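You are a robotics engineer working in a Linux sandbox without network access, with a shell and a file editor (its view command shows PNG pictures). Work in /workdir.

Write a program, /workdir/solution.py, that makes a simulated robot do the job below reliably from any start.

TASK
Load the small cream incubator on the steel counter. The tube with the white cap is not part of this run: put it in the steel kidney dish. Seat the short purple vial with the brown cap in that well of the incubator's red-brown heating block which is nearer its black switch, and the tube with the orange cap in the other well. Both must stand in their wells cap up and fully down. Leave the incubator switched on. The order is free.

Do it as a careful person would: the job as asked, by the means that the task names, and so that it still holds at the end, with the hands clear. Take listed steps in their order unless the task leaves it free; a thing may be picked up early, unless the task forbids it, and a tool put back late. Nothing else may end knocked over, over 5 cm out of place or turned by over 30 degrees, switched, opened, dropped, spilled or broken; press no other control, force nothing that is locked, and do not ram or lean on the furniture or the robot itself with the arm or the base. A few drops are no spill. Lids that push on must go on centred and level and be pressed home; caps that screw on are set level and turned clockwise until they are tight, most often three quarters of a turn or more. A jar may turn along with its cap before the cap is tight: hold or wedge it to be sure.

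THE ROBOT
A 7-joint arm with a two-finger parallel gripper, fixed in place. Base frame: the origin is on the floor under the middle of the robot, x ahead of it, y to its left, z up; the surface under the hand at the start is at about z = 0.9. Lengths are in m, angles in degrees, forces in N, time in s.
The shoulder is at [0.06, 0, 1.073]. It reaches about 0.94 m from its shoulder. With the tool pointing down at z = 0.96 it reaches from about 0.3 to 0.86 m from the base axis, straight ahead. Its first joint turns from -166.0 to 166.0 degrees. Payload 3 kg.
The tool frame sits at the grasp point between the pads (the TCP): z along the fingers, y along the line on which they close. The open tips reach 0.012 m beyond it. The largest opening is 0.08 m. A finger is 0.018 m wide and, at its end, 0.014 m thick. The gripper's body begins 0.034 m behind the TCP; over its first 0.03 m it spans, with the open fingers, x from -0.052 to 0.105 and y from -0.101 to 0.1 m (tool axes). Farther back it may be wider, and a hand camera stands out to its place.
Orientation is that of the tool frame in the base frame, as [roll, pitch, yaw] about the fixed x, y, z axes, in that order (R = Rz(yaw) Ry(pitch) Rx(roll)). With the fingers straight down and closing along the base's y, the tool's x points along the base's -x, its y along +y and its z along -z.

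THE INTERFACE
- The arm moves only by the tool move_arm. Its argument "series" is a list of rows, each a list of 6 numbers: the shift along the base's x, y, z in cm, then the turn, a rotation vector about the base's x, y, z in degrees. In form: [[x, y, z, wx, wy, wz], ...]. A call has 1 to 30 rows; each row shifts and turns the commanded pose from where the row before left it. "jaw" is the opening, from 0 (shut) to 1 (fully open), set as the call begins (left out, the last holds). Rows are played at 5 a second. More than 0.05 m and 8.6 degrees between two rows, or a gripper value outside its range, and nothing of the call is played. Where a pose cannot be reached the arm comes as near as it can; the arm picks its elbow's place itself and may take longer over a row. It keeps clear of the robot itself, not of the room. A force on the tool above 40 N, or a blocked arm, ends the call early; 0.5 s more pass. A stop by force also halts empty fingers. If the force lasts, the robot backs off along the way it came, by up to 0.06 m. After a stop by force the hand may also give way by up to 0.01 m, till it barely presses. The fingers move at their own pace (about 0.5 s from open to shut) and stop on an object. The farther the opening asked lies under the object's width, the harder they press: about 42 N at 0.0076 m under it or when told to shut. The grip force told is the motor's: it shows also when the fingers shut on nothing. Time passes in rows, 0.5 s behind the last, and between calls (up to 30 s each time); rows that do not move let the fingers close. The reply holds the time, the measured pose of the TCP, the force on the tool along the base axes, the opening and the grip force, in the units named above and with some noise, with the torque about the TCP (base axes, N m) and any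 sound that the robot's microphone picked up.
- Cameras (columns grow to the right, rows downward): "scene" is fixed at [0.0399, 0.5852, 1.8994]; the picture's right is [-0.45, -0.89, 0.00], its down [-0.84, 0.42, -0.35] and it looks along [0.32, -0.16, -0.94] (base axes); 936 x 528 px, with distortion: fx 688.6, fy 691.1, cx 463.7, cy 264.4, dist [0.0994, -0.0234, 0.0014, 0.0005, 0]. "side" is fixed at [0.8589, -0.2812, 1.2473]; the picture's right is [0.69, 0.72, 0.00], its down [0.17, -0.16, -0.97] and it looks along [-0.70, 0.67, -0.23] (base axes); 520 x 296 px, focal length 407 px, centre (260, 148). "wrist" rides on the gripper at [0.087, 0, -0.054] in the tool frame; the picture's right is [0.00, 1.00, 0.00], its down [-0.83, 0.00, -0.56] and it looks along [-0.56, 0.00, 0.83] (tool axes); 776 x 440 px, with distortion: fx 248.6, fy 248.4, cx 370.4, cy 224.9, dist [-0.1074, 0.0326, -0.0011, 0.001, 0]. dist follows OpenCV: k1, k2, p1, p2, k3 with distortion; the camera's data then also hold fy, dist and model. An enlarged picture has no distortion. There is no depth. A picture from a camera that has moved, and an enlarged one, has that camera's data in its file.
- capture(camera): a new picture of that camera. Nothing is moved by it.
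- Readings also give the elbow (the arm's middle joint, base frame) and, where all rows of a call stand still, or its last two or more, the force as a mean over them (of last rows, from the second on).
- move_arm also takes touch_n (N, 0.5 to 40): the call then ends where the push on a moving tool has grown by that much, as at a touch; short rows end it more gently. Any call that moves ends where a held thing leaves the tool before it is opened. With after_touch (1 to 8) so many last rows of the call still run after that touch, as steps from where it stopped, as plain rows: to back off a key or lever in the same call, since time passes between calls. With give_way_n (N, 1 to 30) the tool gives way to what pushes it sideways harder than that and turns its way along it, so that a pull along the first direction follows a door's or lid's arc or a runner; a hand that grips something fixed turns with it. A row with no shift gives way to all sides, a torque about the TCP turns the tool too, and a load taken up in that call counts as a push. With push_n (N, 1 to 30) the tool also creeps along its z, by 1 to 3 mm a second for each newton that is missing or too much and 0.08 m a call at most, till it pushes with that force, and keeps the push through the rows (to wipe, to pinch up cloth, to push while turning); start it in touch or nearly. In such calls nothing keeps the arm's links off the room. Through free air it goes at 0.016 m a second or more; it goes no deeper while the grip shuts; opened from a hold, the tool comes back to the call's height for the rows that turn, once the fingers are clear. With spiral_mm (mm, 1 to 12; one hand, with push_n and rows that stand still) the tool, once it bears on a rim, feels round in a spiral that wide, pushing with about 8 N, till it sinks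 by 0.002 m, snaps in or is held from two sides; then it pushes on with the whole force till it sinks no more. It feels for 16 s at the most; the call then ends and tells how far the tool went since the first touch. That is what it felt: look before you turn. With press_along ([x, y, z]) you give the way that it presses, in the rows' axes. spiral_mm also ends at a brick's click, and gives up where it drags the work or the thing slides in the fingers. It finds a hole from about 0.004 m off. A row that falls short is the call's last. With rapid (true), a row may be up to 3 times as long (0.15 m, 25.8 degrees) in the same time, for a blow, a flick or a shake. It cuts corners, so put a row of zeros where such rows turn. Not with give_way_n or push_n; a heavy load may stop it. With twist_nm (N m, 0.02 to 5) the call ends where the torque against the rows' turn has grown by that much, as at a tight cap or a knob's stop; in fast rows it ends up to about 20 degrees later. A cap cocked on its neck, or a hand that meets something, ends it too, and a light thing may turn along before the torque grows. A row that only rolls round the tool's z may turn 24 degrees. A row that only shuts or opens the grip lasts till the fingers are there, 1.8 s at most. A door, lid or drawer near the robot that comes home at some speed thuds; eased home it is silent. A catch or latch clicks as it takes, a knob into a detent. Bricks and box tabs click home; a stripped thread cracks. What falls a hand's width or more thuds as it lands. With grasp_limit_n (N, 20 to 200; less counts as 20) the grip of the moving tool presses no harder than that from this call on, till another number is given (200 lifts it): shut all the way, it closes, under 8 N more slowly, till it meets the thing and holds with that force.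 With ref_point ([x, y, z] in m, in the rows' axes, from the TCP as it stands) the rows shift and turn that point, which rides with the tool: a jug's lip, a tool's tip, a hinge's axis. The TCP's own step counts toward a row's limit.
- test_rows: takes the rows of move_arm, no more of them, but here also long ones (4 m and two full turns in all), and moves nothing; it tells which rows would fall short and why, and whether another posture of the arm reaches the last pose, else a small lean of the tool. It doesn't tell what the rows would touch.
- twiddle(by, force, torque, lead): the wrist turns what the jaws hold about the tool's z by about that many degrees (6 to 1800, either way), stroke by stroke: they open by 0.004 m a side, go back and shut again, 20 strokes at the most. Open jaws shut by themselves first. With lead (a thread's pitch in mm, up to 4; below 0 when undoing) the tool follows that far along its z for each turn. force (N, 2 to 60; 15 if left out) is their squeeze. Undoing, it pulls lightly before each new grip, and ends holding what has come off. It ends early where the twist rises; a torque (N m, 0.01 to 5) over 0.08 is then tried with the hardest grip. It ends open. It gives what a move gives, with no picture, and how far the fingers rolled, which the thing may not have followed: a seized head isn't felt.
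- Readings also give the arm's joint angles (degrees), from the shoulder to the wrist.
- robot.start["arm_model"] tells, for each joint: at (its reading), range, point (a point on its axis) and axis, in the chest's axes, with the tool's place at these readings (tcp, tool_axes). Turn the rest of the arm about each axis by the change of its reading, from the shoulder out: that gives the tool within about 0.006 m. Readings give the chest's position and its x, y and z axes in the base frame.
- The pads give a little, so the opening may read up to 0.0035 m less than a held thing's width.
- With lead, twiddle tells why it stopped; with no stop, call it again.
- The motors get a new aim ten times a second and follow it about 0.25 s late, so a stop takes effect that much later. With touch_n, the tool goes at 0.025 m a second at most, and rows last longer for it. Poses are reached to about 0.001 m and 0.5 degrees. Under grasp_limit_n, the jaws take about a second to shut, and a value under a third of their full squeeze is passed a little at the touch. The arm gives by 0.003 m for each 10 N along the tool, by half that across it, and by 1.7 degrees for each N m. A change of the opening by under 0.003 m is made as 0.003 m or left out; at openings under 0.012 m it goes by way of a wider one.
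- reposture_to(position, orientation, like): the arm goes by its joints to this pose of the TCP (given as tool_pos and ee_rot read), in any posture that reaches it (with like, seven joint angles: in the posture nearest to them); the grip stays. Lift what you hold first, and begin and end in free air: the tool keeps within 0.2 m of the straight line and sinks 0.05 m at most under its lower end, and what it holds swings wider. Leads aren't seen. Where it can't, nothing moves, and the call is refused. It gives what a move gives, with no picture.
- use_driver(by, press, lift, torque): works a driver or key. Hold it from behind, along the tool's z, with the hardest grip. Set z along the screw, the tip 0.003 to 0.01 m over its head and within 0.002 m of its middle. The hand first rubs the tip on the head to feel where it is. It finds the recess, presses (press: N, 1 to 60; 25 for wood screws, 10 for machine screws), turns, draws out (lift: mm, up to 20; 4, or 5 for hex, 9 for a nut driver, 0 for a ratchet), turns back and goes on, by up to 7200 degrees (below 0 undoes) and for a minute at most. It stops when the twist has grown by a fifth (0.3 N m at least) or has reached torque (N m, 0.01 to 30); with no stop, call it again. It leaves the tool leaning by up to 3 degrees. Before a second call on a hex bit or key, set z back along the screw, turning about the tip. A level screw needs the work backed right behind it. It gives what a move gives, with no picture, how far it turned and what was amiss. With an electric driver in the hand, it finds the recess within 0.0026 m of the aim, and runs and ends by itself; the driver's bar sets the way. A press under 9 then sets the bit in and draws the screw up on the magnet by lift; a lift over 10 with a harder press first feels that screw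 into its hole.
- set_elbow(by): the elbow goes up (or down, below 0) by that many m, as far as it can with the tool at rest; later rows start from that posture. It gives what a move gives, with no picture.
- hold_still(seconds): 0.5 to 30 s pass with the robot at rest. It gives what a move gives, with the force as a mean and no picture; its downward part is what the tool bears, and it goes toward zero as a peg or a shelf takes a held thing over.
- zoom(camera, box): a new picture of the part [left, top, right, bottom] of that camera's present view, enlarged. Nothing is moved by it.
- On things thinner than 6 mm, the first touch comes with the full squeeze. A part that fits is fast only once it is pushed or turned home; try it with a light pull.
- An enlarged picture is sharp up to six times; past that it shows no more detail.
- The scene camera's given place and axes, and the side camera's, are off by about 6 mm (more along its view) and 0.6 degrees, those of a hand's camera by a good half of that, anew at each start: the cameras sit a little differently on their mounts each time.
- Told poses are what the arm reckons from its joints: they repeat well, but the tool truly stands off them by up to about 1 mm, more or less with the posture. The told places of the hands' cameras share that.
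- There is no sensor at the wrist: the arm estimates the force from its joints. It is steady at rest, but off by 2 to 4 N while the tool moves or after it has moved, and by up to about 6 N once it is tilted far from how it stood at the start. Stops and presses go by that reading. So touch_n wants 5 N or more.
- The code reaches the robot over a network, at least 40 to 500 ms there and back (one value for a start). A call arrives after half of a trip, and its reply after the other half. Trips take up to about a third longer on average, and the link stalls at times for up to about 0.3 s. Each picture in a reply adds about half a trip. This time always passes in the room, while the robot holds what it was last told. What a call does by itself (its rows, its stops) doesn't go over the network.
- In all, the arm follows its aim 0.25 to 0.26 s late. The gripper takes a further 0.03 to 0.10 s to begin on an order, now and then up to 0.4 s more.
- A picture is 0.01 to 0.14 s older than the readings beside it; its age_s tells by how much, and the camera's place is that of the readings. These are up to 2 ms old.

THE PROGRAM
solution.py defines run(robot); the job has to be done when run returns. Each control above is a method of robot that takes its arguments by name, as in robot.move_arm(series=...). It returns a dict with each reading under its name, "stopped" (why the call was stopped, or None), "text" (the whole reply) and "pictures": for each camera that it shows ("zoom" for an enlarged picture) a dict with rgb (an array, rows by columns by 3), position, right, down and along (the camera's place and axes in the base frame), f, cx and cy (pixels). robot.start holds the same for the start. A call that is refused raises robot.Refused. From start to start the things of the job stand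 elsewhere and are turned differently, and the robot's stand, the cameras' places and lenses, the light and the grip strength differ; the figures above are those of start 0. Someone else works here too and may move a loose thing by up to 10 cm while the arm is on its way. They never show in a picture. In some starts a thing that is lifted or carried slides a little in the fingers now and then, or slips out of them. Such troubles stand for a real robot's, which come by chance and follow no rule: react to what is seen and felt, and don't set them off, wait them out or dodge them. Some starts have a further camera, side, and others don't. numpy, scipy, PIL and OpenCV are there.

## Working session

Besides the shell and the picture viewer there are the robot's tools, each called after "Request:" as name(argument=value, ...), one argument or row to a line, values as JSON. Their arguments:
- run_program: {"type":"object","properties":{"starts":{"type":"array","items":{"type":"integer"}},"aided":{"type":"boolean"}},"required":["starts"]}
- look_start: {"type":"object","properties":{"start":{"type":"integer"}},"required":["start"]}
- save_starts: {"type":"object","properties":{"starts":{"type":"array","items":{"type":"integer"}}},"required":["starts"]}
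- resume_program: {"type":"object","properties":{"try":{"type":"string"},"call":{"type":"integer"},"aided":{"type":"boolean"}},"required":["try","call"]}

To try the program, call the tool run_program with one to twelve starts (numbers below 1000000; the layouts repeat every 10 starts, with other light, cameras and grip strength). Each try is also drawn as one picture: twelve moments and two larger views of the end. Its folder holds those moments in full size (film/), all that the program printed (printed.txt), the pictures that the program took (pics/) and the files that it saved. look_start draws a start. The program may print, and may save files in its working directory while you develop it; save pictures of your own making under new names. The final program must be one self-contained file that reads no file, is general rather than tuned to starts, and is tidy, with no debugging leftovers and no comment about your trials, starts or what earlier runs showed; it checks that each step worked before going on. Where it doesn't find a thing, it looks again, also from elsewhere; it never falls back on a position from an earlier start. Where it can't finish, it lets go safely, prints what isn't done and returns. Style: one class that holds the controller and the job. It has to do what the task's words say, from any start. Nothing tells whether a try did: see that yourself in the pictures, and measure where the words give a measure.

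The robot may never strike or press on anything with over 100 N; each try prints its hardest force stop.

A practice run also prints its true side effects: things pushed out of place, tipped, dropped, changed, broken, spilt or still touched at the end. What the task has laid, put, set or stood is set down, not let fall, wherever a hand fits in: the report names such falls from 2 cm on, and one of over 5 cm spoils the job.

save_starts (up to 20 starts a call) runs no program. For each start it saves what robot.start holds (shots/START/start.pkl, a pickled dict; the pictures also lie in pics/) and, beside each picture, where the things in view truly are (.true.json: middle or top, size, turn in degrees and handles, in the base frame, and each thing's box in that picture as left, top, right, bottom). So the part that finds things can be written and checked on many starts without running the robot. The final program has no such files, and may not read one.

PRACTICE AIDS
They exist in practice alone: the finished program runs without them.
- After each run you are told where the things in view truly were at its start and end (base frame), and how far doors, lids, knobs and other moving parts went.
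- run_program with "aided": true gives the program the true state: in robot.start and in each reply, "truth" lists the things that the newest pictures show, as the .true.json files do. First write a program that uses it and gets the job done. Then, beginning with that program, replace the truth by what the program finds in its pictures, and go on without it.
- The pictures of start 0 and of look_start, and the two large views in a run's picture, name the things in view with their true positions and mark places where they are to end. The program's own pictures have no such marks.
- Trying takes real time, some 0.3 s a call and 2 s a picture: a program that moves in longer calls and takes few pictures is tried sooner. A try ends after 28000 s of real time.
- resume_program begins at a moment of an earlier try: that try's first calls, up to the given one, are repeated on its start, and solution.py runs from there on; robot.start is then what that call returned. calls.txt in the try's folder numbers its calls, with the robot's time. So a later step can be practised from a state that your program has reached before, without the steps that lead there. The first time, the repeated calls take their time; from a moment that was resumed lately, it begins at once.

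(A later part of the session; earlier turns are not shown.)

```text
truly, at the start (base frame, m): counterweight tube middle [0.676, 0.325, 0.956], turned -180.0 degrees; kidney dish middle [0.442, 0.066, 0.921], turned 135.0 degrees; spore test vial middle [0.384, 0.385, 0.926], turned 154.0 degrees; incubator left well top [0.681, 0.35, 0.92], turned -90.0 degrees; cell fluid tube middle [0.41, 0.26, 0.908], turned -90.0 degrees; incubator right well top [0.681, 0.29, 0.92], turned -90.0 degrees; incubator switch middle [0.627, 0.37, 0.953], turned to -12.0 degrees (shut -12.0, open 12.0); sealer arm middle [0.8, -0.019, 1.048], turned to -24.0 degrees (shut -24.0, open 0.0); sealing time slider middle [0.788, 0.17, 1.008], slid to 0.012 (shut 0.0, open 0.024)
truly, at the end (base frame, m): counterweight tube middle [0.455, 0.077, 0.912], turned 45.0 degrees; kidney dish middle [0.443, 0.067, 0.921], turned 135.0 degrees; spore test vial middle [0.448, 0.38, 0.926], turned 165.0 degrees; incubator left well top [0.681, 0.35, 0.92], turned -90.0 degrees; cell fluid tube middle [0.682, 0.291, 0.96], turned 143.0 degrees; incubator right well top [0.681, 0.29, 0.92], turned -90.0 degrees; incubator switch middle [0.628, 0.37, 0.953], turned to 12.0 degrees (shut -12.0, open 12.0); spore incubator middle [0.66, 0.32, 0.924], turned -90.0 degrees; sealing time slider middle [0.788, 0.17, 1.008], slid to 0.012 (shut 0.0, open 0.024); autoclave start key middle [0.447, 0.523, 1.065], slid to -0.0 (shut 0.0, open 0.003); autoclave program dial middle [0.439, 0.535, 1.155], turned to 0.0 degrees (shut 0.0, open 140.0); autoclave stop key middle [0.447, 0.523, 1.03], slid to -0.0 (shut 0.0, open 0.003); sealer arm middle [0.8, -0.019, 1.048], turned to -24.0 degrees (shut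 -24.0, open 0.0); heat sealer middle [0.723, 0.01, 0.95], turned -90.0 degrees; autoclave switch middle [0.445, 0.523, 0.971], turned to 12.0 degrees (shut -12.0, open 12.0); spore incubator cord middle [0.89, 0.336, 0.928]
truly, parts that move: incubator switch turns from -12 (shut) to 12 (open) degrees: -12 at the start, -12 to 12 on the way, 12 at the end; sealer arm turns from -24 (shut) to 0 (open) degrees: -24 at the start, -24 to -24 on the way, -24 at the end; sealing time slider slides from 0 (shut) to 24 (open) mm: 12 at the start, 12 to 12 on the way, 12 at the end; autoclave program dial turns from 0 (shut) to 140 (open) degrees: 0 at the start, 0 to 0 on the way, 0 at the end; autoclave start key slides from 0 (shut) to 3 (open) mm: -0 at the start, -0 to -0 on the way, -0 at the end; autoclave stop key slides from 0 (shut) to 3 (open) mm: -0 at the start, -0 to -0 on the way, -0 at the end; autoclave switch turns from -12 (shut) to 12 (open) degrees: 12 at the start, 12 to 12 on the way, 12 at the end; indicator drawer slides from 0 (shut) to 460 (open) mm: 0 at the start, 0 to 0 on the way, 0 at the end
ings are from after the stop); the commanded pose is now the measured one  spore t [0.448, 0.38, 0.926] y165 t0 rel
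52.7 via tcp[0.4597, 0.2609, 1.0489] gap0.0298 0.1 q[35, -19, -1, 151, -67, 26, -98]   
53.9 jaw tcp[0.4597, 0.2609, 1.0488] gap0.0357 0.0 q[35, -19, -1, 151, -67, 26, -98]   
55.1 over cell fluid tube tcp[0.3957, 0.26, 0.9778] gap0.0357 0.0 q[36, -18, 4, 159, -82, 26, -77]   
58.4 down tcp[0.3963, 0.2605, 0.9185] gap0.0357 0.2 q[35, -8, 5, 157, -98, 27, -59] stopped in row 2: the force on the tool changed by as much as was asked; the commanded pose now lies on the row's line, as far along as the tool got  
60.0 jaw tcp[0.3963, 0.2604, 0.9186] gap0.0153 20.9 q[35, -8, 5, 157, -98, 27, -59]   cell fl [0.41, 0.26, 0.908] y-84 t90 rel[3, 1, 17]
61.2 lift tcp[0.3959, 0.2594, 1.0173] gap0.0153 21.1 q[38, -25, 3, 160, -70, 28, -89]   cell fl [0.41, 0.259, 1.007] y-84 t90 rel[3, 1, 17]
66.3 roll tcp[0.5105, 0.2598, 1.0301] gap0.0153 21.2 q[98, -24, -74, 155, -13, -8, -30]   cell fl [0.518, 0.267, 1.017] y135 t6 rel[3, -1, 16]
69.1 elbow tcp[0.5106, 0.2595, 1.0306] gap0.0153 21.1 q[77, -12, -40, 144, 87, 5, -111]   cell fl [0.518, 0.268, 1.018] y135 t6 rel[2, 0, 17]
70.9 carry tcp[0.681, 0.2905, 1.03] gap0.0153 21.1 q[67, 21, -46, 114, 86, 31, -101]   cell fl [0.688, 0.298, 1.018] y135 t6 rel[2, -1, 16]
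72.1 elbow tcp[0.681, 0.29, 1.0301] gap0.0153 21.2 q[57, 18, -34, 114, 82, 27, -101]   
72.9 al tcp[0.6735, 0.2821, 1.0122] gap0.0153 21.1 q[56, 18, -33, 116, 86, 26, -105]   cell fl [0.681, 0.29, 1.0] y135 t6 rel[2, -1, 16]
73.8 elbow tcp[0.6736, 0.2822, 1.0124] gap0.0153 21.0 q[56, 18, -33, 116, 86, 26, -105]   
75.3 ins tcp[0.6739, 0.2816, 0.9993] gap0.0153 21.5 q[55, 20, -32, 116, 88, 27, -108] stopped in row 1: the force on the tool changed by as much as was asked; the commanded pose now lies on the row's line, as far along as the tool got  cell fl [0.681, 0.29, 0.987] y135 t6 rel[1, 0, 16]
76.5 jaw tcp[0.6739, 0.2816, 0.9993] gap0.0344 0.0 q[55, 20, -32, 116, 88, 27, -108]   cell fl [0.684, 0.292, 0.96] y143 t3 rel[19, 1, 37]
77.6 back tcp[0.6419, 0.244, 1.0484] gap0.0344 0.1 q[56, 7, -34, 124, 77, 24, -102]   cell fl [0.683, 0.291, 0.96] y143 t1 rel
78.5 elbow tcp[0.6421, 0.244, 1.0482] gap0.0344 0.0 q[56, 7, -34, 124, 77, 24, -102]   cell fl [0.682, 0.291, 0.96] y143 t0 rel
81.5 up tcp[0.5604, 0.2198, 1.1512] gap0.0344 0.1 q[54, -5, -29, 112, -2, 70, 16]   
82.4 elbow tcp[0.5605, 0.2199, 1.151] gap0.0344 0.0 q[54, -5, -29, 112, -2, 70, 16]

start 9: the program ran to its end; ended at 92 s after 46 calls; force stops 0; side effects: none; picture: runs/006_start9/film.png
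truly, at the start (base frame, m): counterweight tube middle [0.283, 0.743, 0.956], turned -135.0 degrees; kidney dish middle [0.324, 0.383, 0.921], turned 97.0 degrees; spore test vial middle [0.218, 0.615, 0.926], turned -146.0 degrees; incubator left well top [0.269, 0.764, 0.92], turned -45.0 degrees; cell fluid tube middle [0.141, 0.509, 0.908], turned -45.0 degrees; incubator right well top [0.312, 0.722, 0.92], turned -45.0 degrees; incubator switch middle [0.217, 0.74, 0.953], turned to -12.0 degrees (shut -12.0, open 12.0); autoclave program dial middle [-0.033, 0.724, 1.155], turned to 0.0 degrees (shut 0.0, open 140.0); autoclave start key middle [-0.019, 0.721, 1.065], slid to -0.0 (shut 0.0, open 0.003); autoclave stop key middle [-0.019, 0.721, 1.03], slid to -0.0 (shut 0.0, open 0.003); autoclave lock lever middle [-0.114, 0.774, 1.115], turned to 0.0 degrees (shut 0.0, open 90.0); autoclave switch middle [-0.02, 0.72, 0.971], turned to 12.0 degrees (shut -12.0, open 12.0)
truly, at the end (base frame, m): counterweight tube middle [0.34, 0.385, 0.912], turned -173.0 degrees; kidney dish middle [0.324, 0.382, 0.921], turned 97.0 degrees; spore test vial middle [0.27, 0.766, 0.946], turned -147.0 degrees; incubator left well top [0.269, 0.765, 0.92], turned -45.0 degrees; cell fluid tube middle [0.311, 0.722, 0.96], turned -175.0 degrees; incubator right well top [0.312, 0.722, 0.92], turned -45.0 degrees; incubator switch middle [0.217, 0.741, 0.953], turned to 12.0 degrees (shut -12.0, open 12.0); spore incubator middle [0.276, 0.728, 0.924], turned -45.0 degrees; sealing time slider middle [0.472, 0.713, 1.008], slid to 0.012 (shut 0.0, open 0.024); autoclave start key middle [-0.019, 0.721, 1.065], slid to -0.0 (shut 0.0, open 0.003); autoclave program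 dial middle [-0.033, 0.724, 1.155], turned to 0.0 degrees (shut 0.0, open 140.0); autoclave stop key middle [-0.019, 0.721, 1.03], slid to -0.0 (shut 0.0, open 0.003); sealer arm middle [0.614, 0.588, 1.048], turned to -24.0 degrees (shut -24.0, open 0.0); heat sealer middle [0.539, 0.553, 0.95], turned -45.0 degrees; autoclave switch middle [-0.02, 0.72, 0.971], turned to 12.0 degrees (shut -12.0, open 12.0); spore incubator cord middle [0.427, 0.903, 0.928]
truly, parts that move: incubator switch turns from -12 (shut) to 12 (open) degrees: -12 at the start, -12 to 12 on the way, 12 at the end; autoclave program dial turns from 0 (shut) to 140 (open) degrees: 0 at the start, 0 to 0 on the way, 0 at the end; autoclave start key slides from 0 (shut) to 3 (open) mm: -0 at the start, -0 to -0 on the way, -0 at the end; autoclave stop key slides from 0 (shut) to 3 (open) mm: -0 at the start, -0 to -0 on the way, -0 at the end; autoclave lock lever turns from 0 (shut) to 90 (open) degrees: 0 at the start, 0 to 0 on the way, 0 at the end; autoclave switch turns from -12 (shut) to 12 (open) degrees: 12 at the start, 12 to 12 on the way, 12 at the end; sealing time slider slides from 0 (shut) to 24 (open) mm: 12 at the start, 12 to 12 on the way, 12 at the end; sealer arm turns from -24 (shut) to 0 (open) degrees: -24 at the start, -24 to -24 on the way, -24 at the end
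[0, 0, 21]
50.4 ins tcp[0.2697, 0.7658, 0.9666] gap0.0156 24.2 q[74, 59, 0, 42, 0, 79, 30] stopped in row 2: the force on the tool changed by as much as was asked; the commanded pose now lies on the row's line, as far along as the tool got  spore t [0.27, 0.766, 0.946] y-147 t0 rel[0, 0, 21]
51.8 jaw tcp[0.2697, 0.7658, 0.9666] gap0.0296 0.1 q[74, 59, 0, 42, 0, 79, 30]   
53.1 up tcp[0.2687, 0.7636, 1.0153] gap0.0296 0.1 q[75, 62, 0, 30, 0, 88, 30]   
59.8 via tcp[0.1757, 0.5429, 1.0501] gap0.0296 0.0 q[66, -6, 12, 138, -69, 23, -87]   
61.3 jaw tcp[0.1756, 0.543, 1.0499] gap0.0356 0.1 q[66, -6, 12, 138, -69, 23, -87]   
62.7 over cell fluid tube tcp[0.1321, 0.4995, 0.9777] gap0.0356 0.1 q[66, -5, 16, 146, -87, 24, -64]   
66.0 down tcp[0.1305, 0.4989, 0.9162] gap0.0356 0.1 q[66, 4, 18, 144, -101, 28, -49]   
67.5 jaw tcp[0.1306, 0.4989, 0.9163] gap0.016 23.9 q[66, 4, 18, 144, -101, 28, -49]   
68.9 lift tcp[0.1312, 0.4985, 1.018] gap0.016 23.7 q[71, -11, 12, 147, -76, 25, -75]   cell fl [0.142, 0.509, 1.01] y-45 t90 rel[5, 0, 16]
74.7 roll tcp[0.2131, 0.5812, 1.0287] gap0.016 23.8 q[109, 4, -30, 130, 81, 13, -91]   cell fl [0.212, 0.589, 1.013] y-175 t0 rel[6, 0, 17]
75.9 elbow tcp[0.2129, 0.5811, 1.0287] gap0.016 23.7 q[109, 4, -30, 130, 81, 13, -91]   
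77.8 carry tcp[0.3116, 0.7206, 1.0298] gap0.016 23.5 q[99, 32, -34, 97, 76, 31, -79]   cell fl [0.31, 0.729, 1.014] y-175 t0 rel[5, 1, 17]
79.1 elbow tcp[0.3121, 0.7211, 1.0306] gap0.016 23.8 q[91, 30, -24, 97, 70, 28, -78]   cell fl [0.311, 0.729, 1.015] y-175 t0 rel[5, 0, 17]
80.3 al tcp[0.3122, 0.7136, 1.0119] gap0.016 24.2 q[90, 30, -23, 98, 73, 26, -81]   cell fl [0.311, 0.722, 0.996] y-175 t0 rel[5, 0, 17]
81.9 elbow tcp[0.3125, 0.7138, 1.0118] gap0.016 24.0 q[74, 28, -3, 100, 63, 20, -77]   cell fl [0.312, 0.722, 0.996] y-175 t0 rel[5, 0, 17]
84.6 ins tcp[0.3128, 0.7143, 0.976] gap0.016 23.7 q[72, 31, 0, 99, 67, 18, -83] stopped in row 2: the force on the tool changed by as much as was asked; the commanded pose now lies on the row's line, as far along as the tool got  cell fl [0.312, 0.722, 0.96] y-175 t0 rel[6, 0, 17]
86.0 jaw tcp[0.3128, 0.7143, 0.976] gap0.034 0.0 q[72, 31, 0, 99, 67, 18, -83]   cell fl [0.311, 0.722, 0.96] y-175 t0 rel[6, 1, 17]
87.5 back tcp[0.3173, 0.6641, 1.0245] gap0.034 0.1 q[71, 20, -1, 109, 65, 20, -82]   
90.7 up tcp[0.2755, 0.5876, 1.1506] gap0.034 0.0 q[88, 12, -21, 91, 5, 77, 22]   
91.9 elbow tcp[0.2753, 0.5874, 1.1514] gap0.034 0.0 q[88, 12, -21, 91, 5, 77, 22]

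start 10: the program ran to its end; ended at 94 s after 51 calls; force stops 0; side effects: none; picture: runs/006_start10/film.png
truly, at the start (base frame, m): counterweight tube middle [0.283, 0.672, 0.956], turned -135.0 degrees; kidney dish middle [0.391, 0.233, 0.921], turned 178.0 degrees; spore test vial middle [0.298, 0.53, 0.926], turned 121.0 degrees; incubator left well top [0.269, 0.694, 0.92], turned -45.0 degrees; cell fluid tube middle [0.141, 0.438, 0.908], turned -45.0 degrees; incubator right well top [0.312, 0.651, 0.92], turned -45.0 degrees; incubator switch middle [0.217, 0.669, 0.953], turned to -12.0 degrees (shut -12.0, open 12.0); autoclave program dial middle [-0.032, 0.654, 1.155], turned to 0.0 degrees (shut 0.0, open 140.0); autoclave start key middle [-0.019, 0.65, 1.065], slid to -0.0 (shut 0.0, open 0.003); autoclave stop key middle [-0.019, 0.65, 1.03], slid to -0.0 (shut 0.0, open 0.003); autoclave lock lever middle [-0.114, 0.704, 1.115], turned to 0.0 degrees (shut 0.0, open 90.0); autoclave switch middle [-0.02, 0.649, 0.971], turned to 12.0 degrees (shut -12.0, open 12.0); spore incubator middle [0.276, 0.658, 0.924], turned -45.0 degrees; sealing time slider middle [0.472, 0.642, 1.008], slid to 0.012 (shut 0.0, open 0.024)
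truly, at the end (base frame, m): counterweight tube middle [0.392, 0.249, 0.912], turned -92.0 degrees; kidney dish middle [0.391, 0.233, 0.921], turned 178.0 degrees; spore test vial middle [0.269, 0.694, 0.946], turned 119.0 degrees; incubator left well top [0.269, 0.694, 0.92], turned -45.0 degrees; cell fluid tube middle [0.312, 0.651, 0.96], turned -175.0 degrees; incubator right well top [0.312, 0.651, 0.92], turned -45.0 degrees; incubator switch middle [0.217, 0.67, 0.953], turned to 12.0 degrees (shut -12.0, open 12.0); spore incubator middle [0.276, 0.658, 0.924], turned -45.0 degrees; sealing time slider middle [0.472, 0.642, 1.008], slid to 0.012 (shut 0.0, open 0.024); autoclave start key middle [-0.019, 0.65, 1.065], slid to -0.0 (shut 0.0, open 0.003); autoclave program dial middle [-0.032, 0.654, 1.155], turned to 0.0 degrees (shut 0.0, open 140.0); autoclave stop key middle [-0.019, 0.65, 1.03], slid to -0.0 (shut 0.0, open 0.003); sealer arm middle [0.614, 0.517, 1.048], turned to -24.0 degrees (shut -24.0, open 0.0); heat sealer middle [0.539, 0.483, 0.95], turned -45.0 degrees; autoclave switch middle [-0.02, 0.649, 0.971], turned to 12.0 degrees (shut -12.0, open 12.0); spore incubator cord middle [0.427, 0.832, 0.928]
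truly, parts that move: incubator switch turns from -12 (shut) to 12 (open) degrees: -12 at the start, -12 to 12 on the way, 12 at the end; autoclave program dial turns from 0 (shut) to 140 (open) degrees: 0 at the start, 0 to 0 on the way, 0 at the end; autoclave start key slides from 0 (shut) to 3 (open) mm: -0 at the start, -0 to -0 on the way, -0 at the end; autoclave stop key slides from 0 (shut) to 3 (open) mm: -0 at the start, -0 to -0 on the way, -0 at the end; autoclave lock lever turns from 0 (shut) to 90 (open) degrees: 0 at the start, 0 to 0 on the way, 0 at the end; autoclave switch turns from -12 (shut) to 12 (open) degrees: 12 at the start, 12 to 12 on the way, 12 at the end; sealing time slider slides from 0 (shut) to 24 (open) mm: 12 at the start, 12 to 12 on the way, 12 at the end; sealer arm turns from -24 (shut) to 0 (open) degrees: -24 at the start, -24 to -24 on the way, -24 at the end
, -5, 80, 3, 62, 26] stopped in row 2: the force on the tool changed by as much as was asked; the commanded pose now lies on the row's line, as far along as the tool got  spore t [0.269, 0.694, 0.946] y119 t0 rel[0, 0, 20]
53.6 jaw tcp[0.269, 0.6939, 0.9659] gap0.0304 0.0 q[77, 38, -5, 79, 3, 63, 26]   
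54.8 up tcp[0.2691, 0.6937, 1.04] gap0.0304 0.1 q[76, 34, -4, 74, 2, 72, 27]   
61.3 via tcp[0.1767, 0.4729, 1.0488] gap0.0304 0.0 q[71, -18, 4, 150, -72, 21, -86]   
62.6 jaw tcp[0.1768, 0.4731, 1.0489] gap0.0364 0.0 q[71, -18, 4, 150, -72, 21, -86]   
64.0 over cell fluid tube tcp[0.1304, 0.4283, 0.9779] gap0.0364 0.1 q[70, -17, 11, 158, -88, 22, -62]   
67.2 down tcp[0.1315, 0.4284, 0.9168] gap0.0364 0.1 q[69, -6, 13, 155, -106, 25, -43]   
68.9 jaw tcp[0.1315, 0.4284, 0.9168] gap0.0159 29.4 q[69, -6, 13, 155, -106, 25, -43]   cell fl [0.142, 0.438, 0.908] y-45 t90 rel[4, 1, 16]
70.3 lift tcp[0.1313, 0.427, 1.0171] gap0.0159 29.6 q[73, -24, 8, 160, -75, 22, -77]   cell fl [0.141, 0.437, 1.009] y-45 t90 rel[4, 0, 16]
75.4 roll tcp[0.2125, 0.5094, 1.03] gap0.0159 29.5 q[144, -23, -76, 152, -12, -5, -23]   cell fl [0.212, 0.518, 1.016] y-175 t0 rel[4, 0, 16]
78.5 elbow tcp[0.2127, 0.5089, 1.0304] gap0.0159 28.6 q[107, -9, -28, 143, 81, 8, -95]   cell fl [0.212, 0.517, 1.016] y-175 t0 rel[4, 0, 16]
80.2 carry tcp[0.3115, 0.6515, 1.0292] gap0.0159 29.4 q[97, 20, -30, 111, 76, 27, -87]   cell fl [0.311, 0.66, 1.015] y-175 t0 rel[4, 0, 16]
81.3 elbow tcp[0.3115, 0.6513, 1.0296] gap0.0159 28.8 q[97, 20, -30, 111, 76, 27, -87]   
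82.2 al tcp[0.3124, 0.6425, 1.0124] gap0.0159 29.5 q[96, 20, -29, 113, 80, 26, -91]   cell fl [0.312, 0.651, 0.998] y-175 t0 rel[4, 0, 16]
83.3 elbow tcp[0.3125, 0.6424, 1.0123] gap0.0159 29.3 q[96, 20, -29, 113, 80, 26, -91]   
85.9 ins tcp[0.3124, 0.6428, 0.9745] gap0.0159 29.2 q[94, 24, -26, 112, 87, 26, -98] stopped in row 2: the force on the tool changed by as much as was asked; the commanded pose now lies on the row's line, as far along as the tool got  cell fl [0.312, 0.651, 0.96] y-175 t0 rel[4, 0, 16]
87.2 jaw tcp[0.3124, 0.6428, 0.9745] gap0.0339 0.1 q[94, 24, -26, 112, 87, 26, -98]   
88.4 back tcp[0.3161, 0.593, 1.023] gap0.0339 0.0 q[94, 12, -28, 122, 78, 24, -94]   
89.4 elbow tcp[0.3164, 0.5934, 1.0232] gap0.0339 0.1 q[94, 12, -28, 121, 78, 24, -94]   
92.6 up tcp[0.2757, 0.5165, 1.1513] gap0.0339 0.0 q[101, -1, -33, 107, 0, 73, 23]   
93.6 elbow tcp[0.2757, 0.5168, 1.1512] gap0.0339 0.0 q[101, -1, -33, 107, 0, 73, 23]

start 11: the program ran to its end; ended at 100 s after 51 calls; force stops 0; side effects: none; picture: runs/006_start11/film.png
truly, at the start (base frame, m): counterweight tube middle [0.248, 0.637, 0.956], turned -135.0 degrees; kidney dish middle [0.375, 0.173, 0.921], turned -161.0 degrees; spore test vial middle [0.141, 0.288, 0.926], turned 25.0 degrees; incubator left well top [0.234, 0.658, 0.92], turned -45.0 degrees; cell fluid tube middle [0.106, 0.403, 0.908], turned -45.0 degrees; incubator right well top [0.276, 0.616, 0.92], turned -45.0 degrees; incubator switch middle [0.181, 0.634, 0.953], turned to -12.0 degrees (shut -12.0, open 12.0); autoclave program dial middle [-0.068, 0.618, 1.155], turned to 0.0 degrees (shut 0.0, open 140.0); autoclave start key middle [-0.054, 0.615, 1.065], slid to -0.0 (shut 0.0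, open 0.003); autoclave stop key middle [-0.054, 0.615, 1.03], slid to -0.0 (shut 0.0, open 0.003); spore incubator middle [0.24, 0.622, 0.924], turned -45.0 degrees; sealing time slider middle [0.437, 0.607, 1.008], slid to 0.012 (shut 0.0, open 0.024); autoclave switch middle [-0.055, 0.613, 0.971], turned to 12.0 degrees (shut -12.0, open 12.0); autoclave lock lever middle [-0.149, 0.668, 1.115], turned to 0.0 degrees (shut 0.0, open 90.0); sealer arm middle [0.579, 0.482, 1.048], turned to -24.0 degrees (shut -24.0, open 0.0)
truly, at the end (base frame, m): counterweight tube middle [0.369, 0.188, 0.912], turned 109.0 degrees; kidney dish middle [0.374, 0.173, 0.921], turned -161.0 degrees; spore test vial middle [0.233, 0.659, 0.946], turned 24.0 degrees; incubator left well top [0.234, 0.658, 0.92], turned -45.0 degrees; cell fluid tube middle [0.276, 0.615, 0.96], turned 177.0 degrees; incubator right well top [0.276, 0.616, 0.92], turned -45.0 degrees; incubator switch middle [0.182, 0.635, 0.953], turned to 12.0 degrees (shut -12.0, open 12.0); spore incubator middle [0.24, 0.622, 0.924], turned -45.0 degrees; sealing time slider middle [0.437, 0.607, 1.008], slid to 0.012 (shut 0.0, open 0.024); autoclave start key middle [-0.054, 0.615, 1.065], slid to -0.0 (shut 0.0, open 0.003); autoclave program dial middle [-0.068, 0.618, 1.155], turned to 0.0 degrees (shut 0.0, open 140.0); autoclave stop key middle [-0.054, 0.615, 1.03], slid to -0.0 (shut 0.0, open 0.003); sealer arm middle [0.579, 0.482, 1.048], turned to -24.0 degrees (shut -24.0, open 0.0); heat sealer middle [0.504, 0.447, 0.95], turned -45.0 degrees; autoclave switch middle [-0.055, 0.613, 0.971], turned to 12.0 degrees (shut -12.0, open 12.0); spore incubator cord middle [0.392, 0.796, 0.928]
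truly, parts that move: incubator switch turns from -12 (shut) to 12 (open) degrees: -12 at the start, -12 to 12 on the way, 12 at the end; autoclave program dial turns from 0 (shut) to 140 (open) degrees: 0 at the start, 0 to 0 on the way, 0 at the end; autoclave start key slides from 0 (shut) to 3 (open) mm: -0 at the start, -0 to -0 on the way, -0 at the end; autoclave stop key slides from 0 (shut) to 3 (open) mm: -0 at the start, -0 to -0 on the way, -0 at the end; sealing time slider slides from 0 (shut) to 24 (open) mm: 12 at the start, 12 to 12 on the way, 12 at the end; autoclave switch turns from -12 (shut) to 12 (open) degrees: 12 at the start, 12 to 12 on the way, 12 at the end; autoclave lock lever turns from 0 (shut) to 90 (open) degrees: 0 at the start, 0 to 0 on the way, 0 at the end; sealer arm turns from -24 (shut) to 0 (open) degrees: -24 at the start, -24 to -24 on the way, -24 at the end
long as the tool got  spore t [0.233, 0.659, 0.946] y24 t0 rel[0, 0, 21]
57.6 jaw tcp[0.233, 0.6593, 0.9667] gap0.0302 0.1 q[69, 29, 7, 93, -4, 58, 33]   
58.8 up tcp[0.2344, 0.6583, 1.0402] gap0.0302 0.0 q[69, 25, 8, 89, -4, 67, 32]   
65.4 via tcp[0.1417, 0.4375, 1.0489] gap0.0302 0.1 q[65, -27, 15, 158, -63, 20, -89]   
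66.6 jaw tcp[0.1418, 0.4376, 1.0489] gap0.0362 0.1 q[65, -27, 15, 158, -63, 20, -89]   
68.0 over cell fluid tube tcp[0.0955, 0.3932, 0.9783] gap0.0362 0.0 q[62, -27, 26, 166, -76, 18, -66]   
71.2 down tcp[0.0961, 0.394, 0.9153] gap0.0362 0.0 q[56, -14, 32, 161, -100, 23, -41]   
73.3 jaw tcp[0.0961, 0.394, 0.9154] gap0.016 28.8 q[56, -14, 32, 161, -100, 23, -41]   
74.8 lift tcp[0.0962, 0.3919, 1.0187] gap0.0156 28.3 q[68, -34, 20, 167, -60, 21, -84]   cell fl [0.106, 0.401, 1.011] y-45 t91 rel[4, 0, 15]
76.1 elbow tcp[0.0963, 0.3923, 1.0182] gap0.0156 28.4 q[82, -32, 7, 166, -69, 28, -78]   cell fl [0.106, 0.402, 1.01] y-45 t91 rel[4, 0, 16]
81.4 roll tcp[0.1758, 0.4745, 1.0294] gap0.0156 27.6 q[128, -22, -61, 159, -26, -8, -7]   cell fl [0.175, 0.482, 1.016] y177 t1 rel[4, 0, 15]
84.4 elbow tcp[0.1757, 0.4743, 1.0293] gap0.0156 28.3 q[119, -17, -34, 150, 80, -1, -94]   
86.3 carry tcp[0.2762, 0.615, 1.03] gap0.0156 28.1 q[111, 14, -41, 121, 80, 23, -90]   cell fl [0.276, 0.623, 1.016] y177 t1 rel[4, 0, 16]
87.4 elbow tcp[0.2761, 0.615, 1.0298] gap0.0156 27.8 q[111, 14, -41, 120, 80, 23, -90]   
88.4 al tcp[0.2762, 0.6082, 1.0121] gap0.0156 27.9 q[112, 15, -42, 122, 86, 24, -95]   cell fl [0.275, 0.616, 0.998] y177 t0 rel[4, 0, 16]
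89.5 elbow tcp[0.2763, 0.6083, 1.0122] gap0.0156 28.1 q[112, 15, -42, 122, 86, 24, -95]   cell fl [0.276, 0.616, 0.999] y177 t0 rel[4, 0, 15]
92.1 ins tcp[0.2773, 0.6076, 0.9735] gap0.0156 27.9 q[109, 20, -39, 121, 95, 26, -103] stopped in row 2: the force on the tool changed by as much as was asked; the commanded pose now lies on the row's line, as far along as the tool got  cell fl [0.277, 0.616, 0.96] y177 t1 rel[4, 0, 15]
93.5 jaw tcp[0.2772, 0.6077, 0.9735] gap0.0336 0.0 q[109, 20, -39, 121, 95, 26, -103]   cell fl [0.276, 0.615, 0.96] y177 t0 rel[4, 1, 15]
94.7 back tcp[0.2804, 0.5586, 1.0223] gap0.0336 0.0 q[111, 5, -42, 130, 82, 20, -97]   
95.8 elbow tcp[0.2809, 0.5586, 1.0223] gap0.0336 0.0 q[111, 5, -42, 130, 82, 20, -97]   
99.2 up tcp[0.2406, 0.4802, 1.15] gap0.0336 0.1 q[97, -10, -26, 117, -4, 72, 28]   
100.2 elbow tcp[0.2407, 0.4804, 1.1503] gap0.0336 0.0 q[97, -10, -26, 117, -4, 72, 28]
```

```bash
cd /workdir; ls; cat dev/lib.py; cat dev/e4.py
```

```text
dev
pics
runs
shots
solution.py
start0
v
import numpy as np, pickle, time, cv2
from scipy.spatial.transform import Rotation as Rot
def Rof(r): return Rot.from_euler('xyz', r['ee_rot'], degrees=True).as_matrix()
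def Rz(a): return Rot.from_euler('z',a,degrees=True).as_matrix()
def Ry(a): return Rot.from_euler('y',a,degrees=True).as_matrix()
def Rx(a): return Rot.from_euler('x',a,degrees=True).as_matrix()
DOWN=np.diag([-1.,1,-1])
class X:
    def __init__(s,robot):
        s.robot=robot; s.r=robot.start; s.p=np.array(s.r['tool_pos']); s.R=Rof(s.r); s.n=0; s.truth={}
        s.note(s.r)
    def note(s,r):
        for t in r.get('truth',[]) if isinstance(r.get('truth'),list) else (r.get('truth') or {}).get('things',[]): s.truth[t['name']]=t
    def save(s,name,r):
        r=dict(r); r.setdefault('tool_pos',s.r['tool_pos']); r.setdefault('ee_rot',s.r['ee_rot'])
        pickle.dump(r,open(f'{name}.pkl','wb'))
    def cap(s,name,cam='wrist'):
        r=s.robot.capture(camera=cam); s.note(r); s.save(name,r); return r['pictures'][cam]
    def go(s,p,R=None,step=0.04,ang=8,hold=0,**k):
        R=s.R if R is None else R
        d=np.array(p)-s.p; w=Rot.from_matrix(R@s.R.T).as_rotvec(degrees=True)
        n=int(max(1,np.ceil(np.linalg.norm(d)/step),np.ceil(np.linalg.norm(w)/ang)))
        rows=[list(map(float,np.r_[d/n*100,w/n]))]*n+[[0]*6]*hold
        while rows:
            s.r=s.robot.move_arm(series=rows[:30],**k); rows=rows[30:]; s.note(s.r)
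            if s.r['stopped']: break
        s.p=np.array(p,float); s.R=R
        e=np.array(s.r['tool_pos'])-s.p; ew=Rot.from_matrix(Rof(s.r)@R.T).as_rotvec(degrees=True)
        print('go',np.round(p,4),'err mm',np.round(e*1000,1),np.round(ew,2),'t',s.r['clock'],s.r['stopped'],'F',s.r['contact_force'],'gap',s.r['finger_gap'],s.r['finger_force'],'q',s.r['joint angles'],list(s.r.get('pictures',{})))
        if s.r['stopped']: s.p=np.array(s.r['tool_pos']); s.R=Rof(s.r)
        return s.r
def proj(c,P):
    P=np.atleast_2d(P)-c['position']; x=P@c['right']/(P@c['along']); y=P@c['down']/(P@c['along'])
    if 'dist' in c:
        k1,k2,p1,p2,k3=c['dist']; r2=x*x+y*y; g=1+k1*r2+k2*r2*r2+k3*r2**3
        x,y=x*g+2*p1*x*y+p2*(r2+2*x*x), y*g+p1*(r2+2*y*y)+2*p2*x*y
    return np.c_[c['f']*x+c['cx'],c.get('fy',c['f'])*y+c['cy']]
def zoomat(x,cam,c,P,half,name):
    u,v=proj(c,P)[0]; H,W=c['rgb'].shape[:2]
    b=[int(max(0,u-half)),int(max(0,v-half*H/W)),int(min(W,u+half)),int(min(H,v+half*H/W))]
    r=x.robot.zoom(camera=cam,box=b); x.save(name,r); return r

def setup(x):
    T=x.truth
    wl=np.array(T['incubator left well']['top']); wr=np.array(T['incubator right well']['top'])
    B=Rz(T['incubator left well']['yaw']+90); O=(wl+wr)/2-0.021*B[:,0]; O[2]=0.9
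    return O,B,(lambda a,b,c: O+B@np.array([a,b,c]))
def mk(yaw,tilt=0,lean=0):
    """yaw of hand (0: camera toward -x); hand body leans toward azimuth lean by tilt"""
    ax=np.array([-np.sin(np.radians(lean)),np.cos(np.radians(lean)),0])
    return Rot.from_rotvec(ax*tilt,degrees=True).as_matrix()@Rz(yaw)@DOWN
def split(R,p):
    b=-R[:,2]; ax=np.cross([0,0,1],b); n=np.linalg.norm(ax); sw=ax/n*np.arctan2(n,b[2]) if n>1e-9 else np.zeros(3)
    M=Rot.from_rotvec(-sw).as_matrix()@R@DOWN; yaw=np.degrees(np.arctan2(M[1,0],M[0,0])); az=np.degrees(np.arctan2(p[1],p[0]-0.06))
    return sw,(yaw-az-45+180)%360-180+45+az
def trav(x,p,R,**k):
    s0,y0=split(x.R,x.p); s1,y1=split(R,p); p=np.array(p,float)
    n=int(max(1,np.ceil(np.linalg.norm(p-x.p)/0.04),np.ceil((abs(y1-y0)+np.degrees(np.linalg.norm(s1-s0)))/8)))
    rows=[]; Rp=x.R
    for i in range(1,n+1):
        t=i/n; Ri=Rot.from_rotvec(s0+(s1-s0)*t).as_matrix()@Rz(y0+(y1-y0)*t)@DOWN
        rows.append(list(map(float,np.r_[(p-x.p)/n*100,Rot.from_matrix(Ri@Rp.T).as_rotvec(degrees=True)]))); Rp=Ri
    while rows:
        x.r=x.robot.move_arm(series=rows[:30],**k); rows=rows[30:]; x.note(x.r)
        if x.r['stopped']: break
    x.p=p; x.R=R; e=np.array(x.r['tool_pos'])-p; ew=Rot.from_matrix(Rof(x.r)@R.T).as_rotvec(degrees=True)
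    print('trav',np.round(p,4),'err mm',np.round(e*1000,1),np.round(ew,2),'t',x.r['clock'],x.r['stopped'],'gap',x.r['finger_gap'],x.r['finger_force'],'q',x.r['joint angles'])
    if x.r['stopped']: x.p=np.array(x.r['tool_pos']); x.R=Rof(x.r); print(x.r['text'])
import io, contextlib
NAMES=['counterweight tube','spore test vial','cell fluid tube','kidney dish','spore incubator']
def run(robot):
    x=X(robot); last={}; 
    def log(tag):
        out=[]
        for n in NAMES:
            t=x.truth.get(n)
            if not t: continue
            R=Rof(x.r); c=np.array(t['centre']); rel=R.T@(c-np.array(x.r['tool_pos']))
            key=(tuple(t['centre']),t['yaw'],t['tilt'])
            if n in last and last[n]!=key: out.append(f"{n[:7]} {t['centre']} y{t['yaw']:.0f} t{t['tilt']} rel{np.round(rel*1000).astype(int).tolist() if np.linalg.norm(rel)<0.08 else ''}")
            last[n]=key
        print(f"{x.r['clock']:.1f} {tag} tcp{x.r['tool_pos']} gap{x.r['finger_gap']} {x.r['finger_force']} q{[round(q) for q in x.r['joint angles']]}",x.r['stopped'] or '',x.r.get('heard',''),' | '.join(out))
    def mv(tag,p,R=None,**k):
        x.p=np.array(x.r['tool_pos']); Rw=x.R if R is None else R
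        with contextlib.redirect_stdout(io.StringIO()): trav(x,p,Rw,**k)
        x.R=Rw; log(tag)
        if abs(x.r['joint angles'][2])>15 and not k and p[2]>0.98:
            x.r=robot.set_elbow(by=0.2); x.note(x.r); log('elbow')
    def jaw(g,**k):
        x.r=robot.move_arm(series=[[0]*6]*2,jaw=g/0.08,**k); x.note(x.r); log('jaw')
    def shoot():
        x.note(robot.capture(camera='scene'))
    O,B,W=setup(x) if 'incubator left well' in x.truth else (None,None,None)
    R0=B@DOWN; a0=x.truth['incubator left well']['yaw']+90
    mv('survey',W(-0.36,-0.15,0.3),R0); x.cap('sv'); log('sv')
    pos=lambda n:np.array(x.truth[n]['centre'])
    def over(n,off,R):
        for i in range(3):
            c=pos(n); mv('over '+n,c+off,R)
            if np.linalg.norm(pos(n)-c)<0.002: break
    n='counterweight tube'; R1=mk(a0+90)
    mv('via',W(-0.1,-0.05,0.2),R1); jaw(0.036); over(n,[0,0,0.06],R1); c=pos(n); mv('down',c+[0,0,0.0055],touch_n=8); jaw(0,grasp_limit_n=30); mv('lift',c+[0,0,0.045])
    for i in range(3):
        D=x.truth['kidney dish']; yaw=(D['yaw']-a0-45+90)%180-90+45+a0; G=np.array(D['centre'])+Rz(D['yaw'])@[0,-0.016,0]; G[2]=0.9
        mv('carry',G+[0,0,0.1],mk(yaw))
        if x.truth['kidney dish']['centre']==D['centre']: break
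    mv('in',G+[0,0,0.05]); mv('in',G+[0,0,0.014],touch_n=6); jaw(0.0195); mv('up',G+[0,0,0.12]); jaw(0)
    mv('sw',W(-0.025,0.05,0.12),R1); mv('sw',W(-0.025,0.05,0.08)); mv('sw',W(-0.025,0.05,0.062),touch_n=12); mv('sw',W(-0.025,0.05,0.12)); jaw(0.04)
    n='spore test vial'; over(n,[0,0,0.1],R0); c=pos(n); mv('down',c+[0,0,0.02]); jaw(0); mv('lift',c+[0,0,0.1]); mv('carry',W(0.021,0.03,0.12))
    off=pos(n)-x.r['tool_pos']; off[2]=0; mv('al',W(0.021,0.03,0.105)-off); mv('ins',W(0.021,0.03,0.06)-off,touch_n=6); jaw(0.03); mv('up',W(0.021,0.03,0.14))
    n='cell fluid tube'; a=-B[:,0]; R2=mk(a0+180,45,a0+180); mv('via',W(-0.2,-0.06,0.15),R2); jaw(0.036); over(n,a*0.014+[0,0,0.07],R2); c=pos(n); mv('down',c+a*0.014+[0,0,0.008],touch_n=8); jaw(0); mv('lift',c+a*0.014+[0,0,0.11])
    R3=mk(a0+50,45,a0+230); mv('roll',W(-0.15,-0.06,0.13),R3); mv('carry',W(0.021,-0.03,0.13)); off=pos(n)-x.r['tool_pos']; off[2]=0
    mv('al',W(0.021,-0.03,0.112)-off); mv('ins',W(0.021,-0.03,0.068)-off,touch_n=6); jaw(0.034); mv('back',x.p-R3[:,2]*0.07); mv('up',W(-0.1,-0.1,0.25),R0)
```

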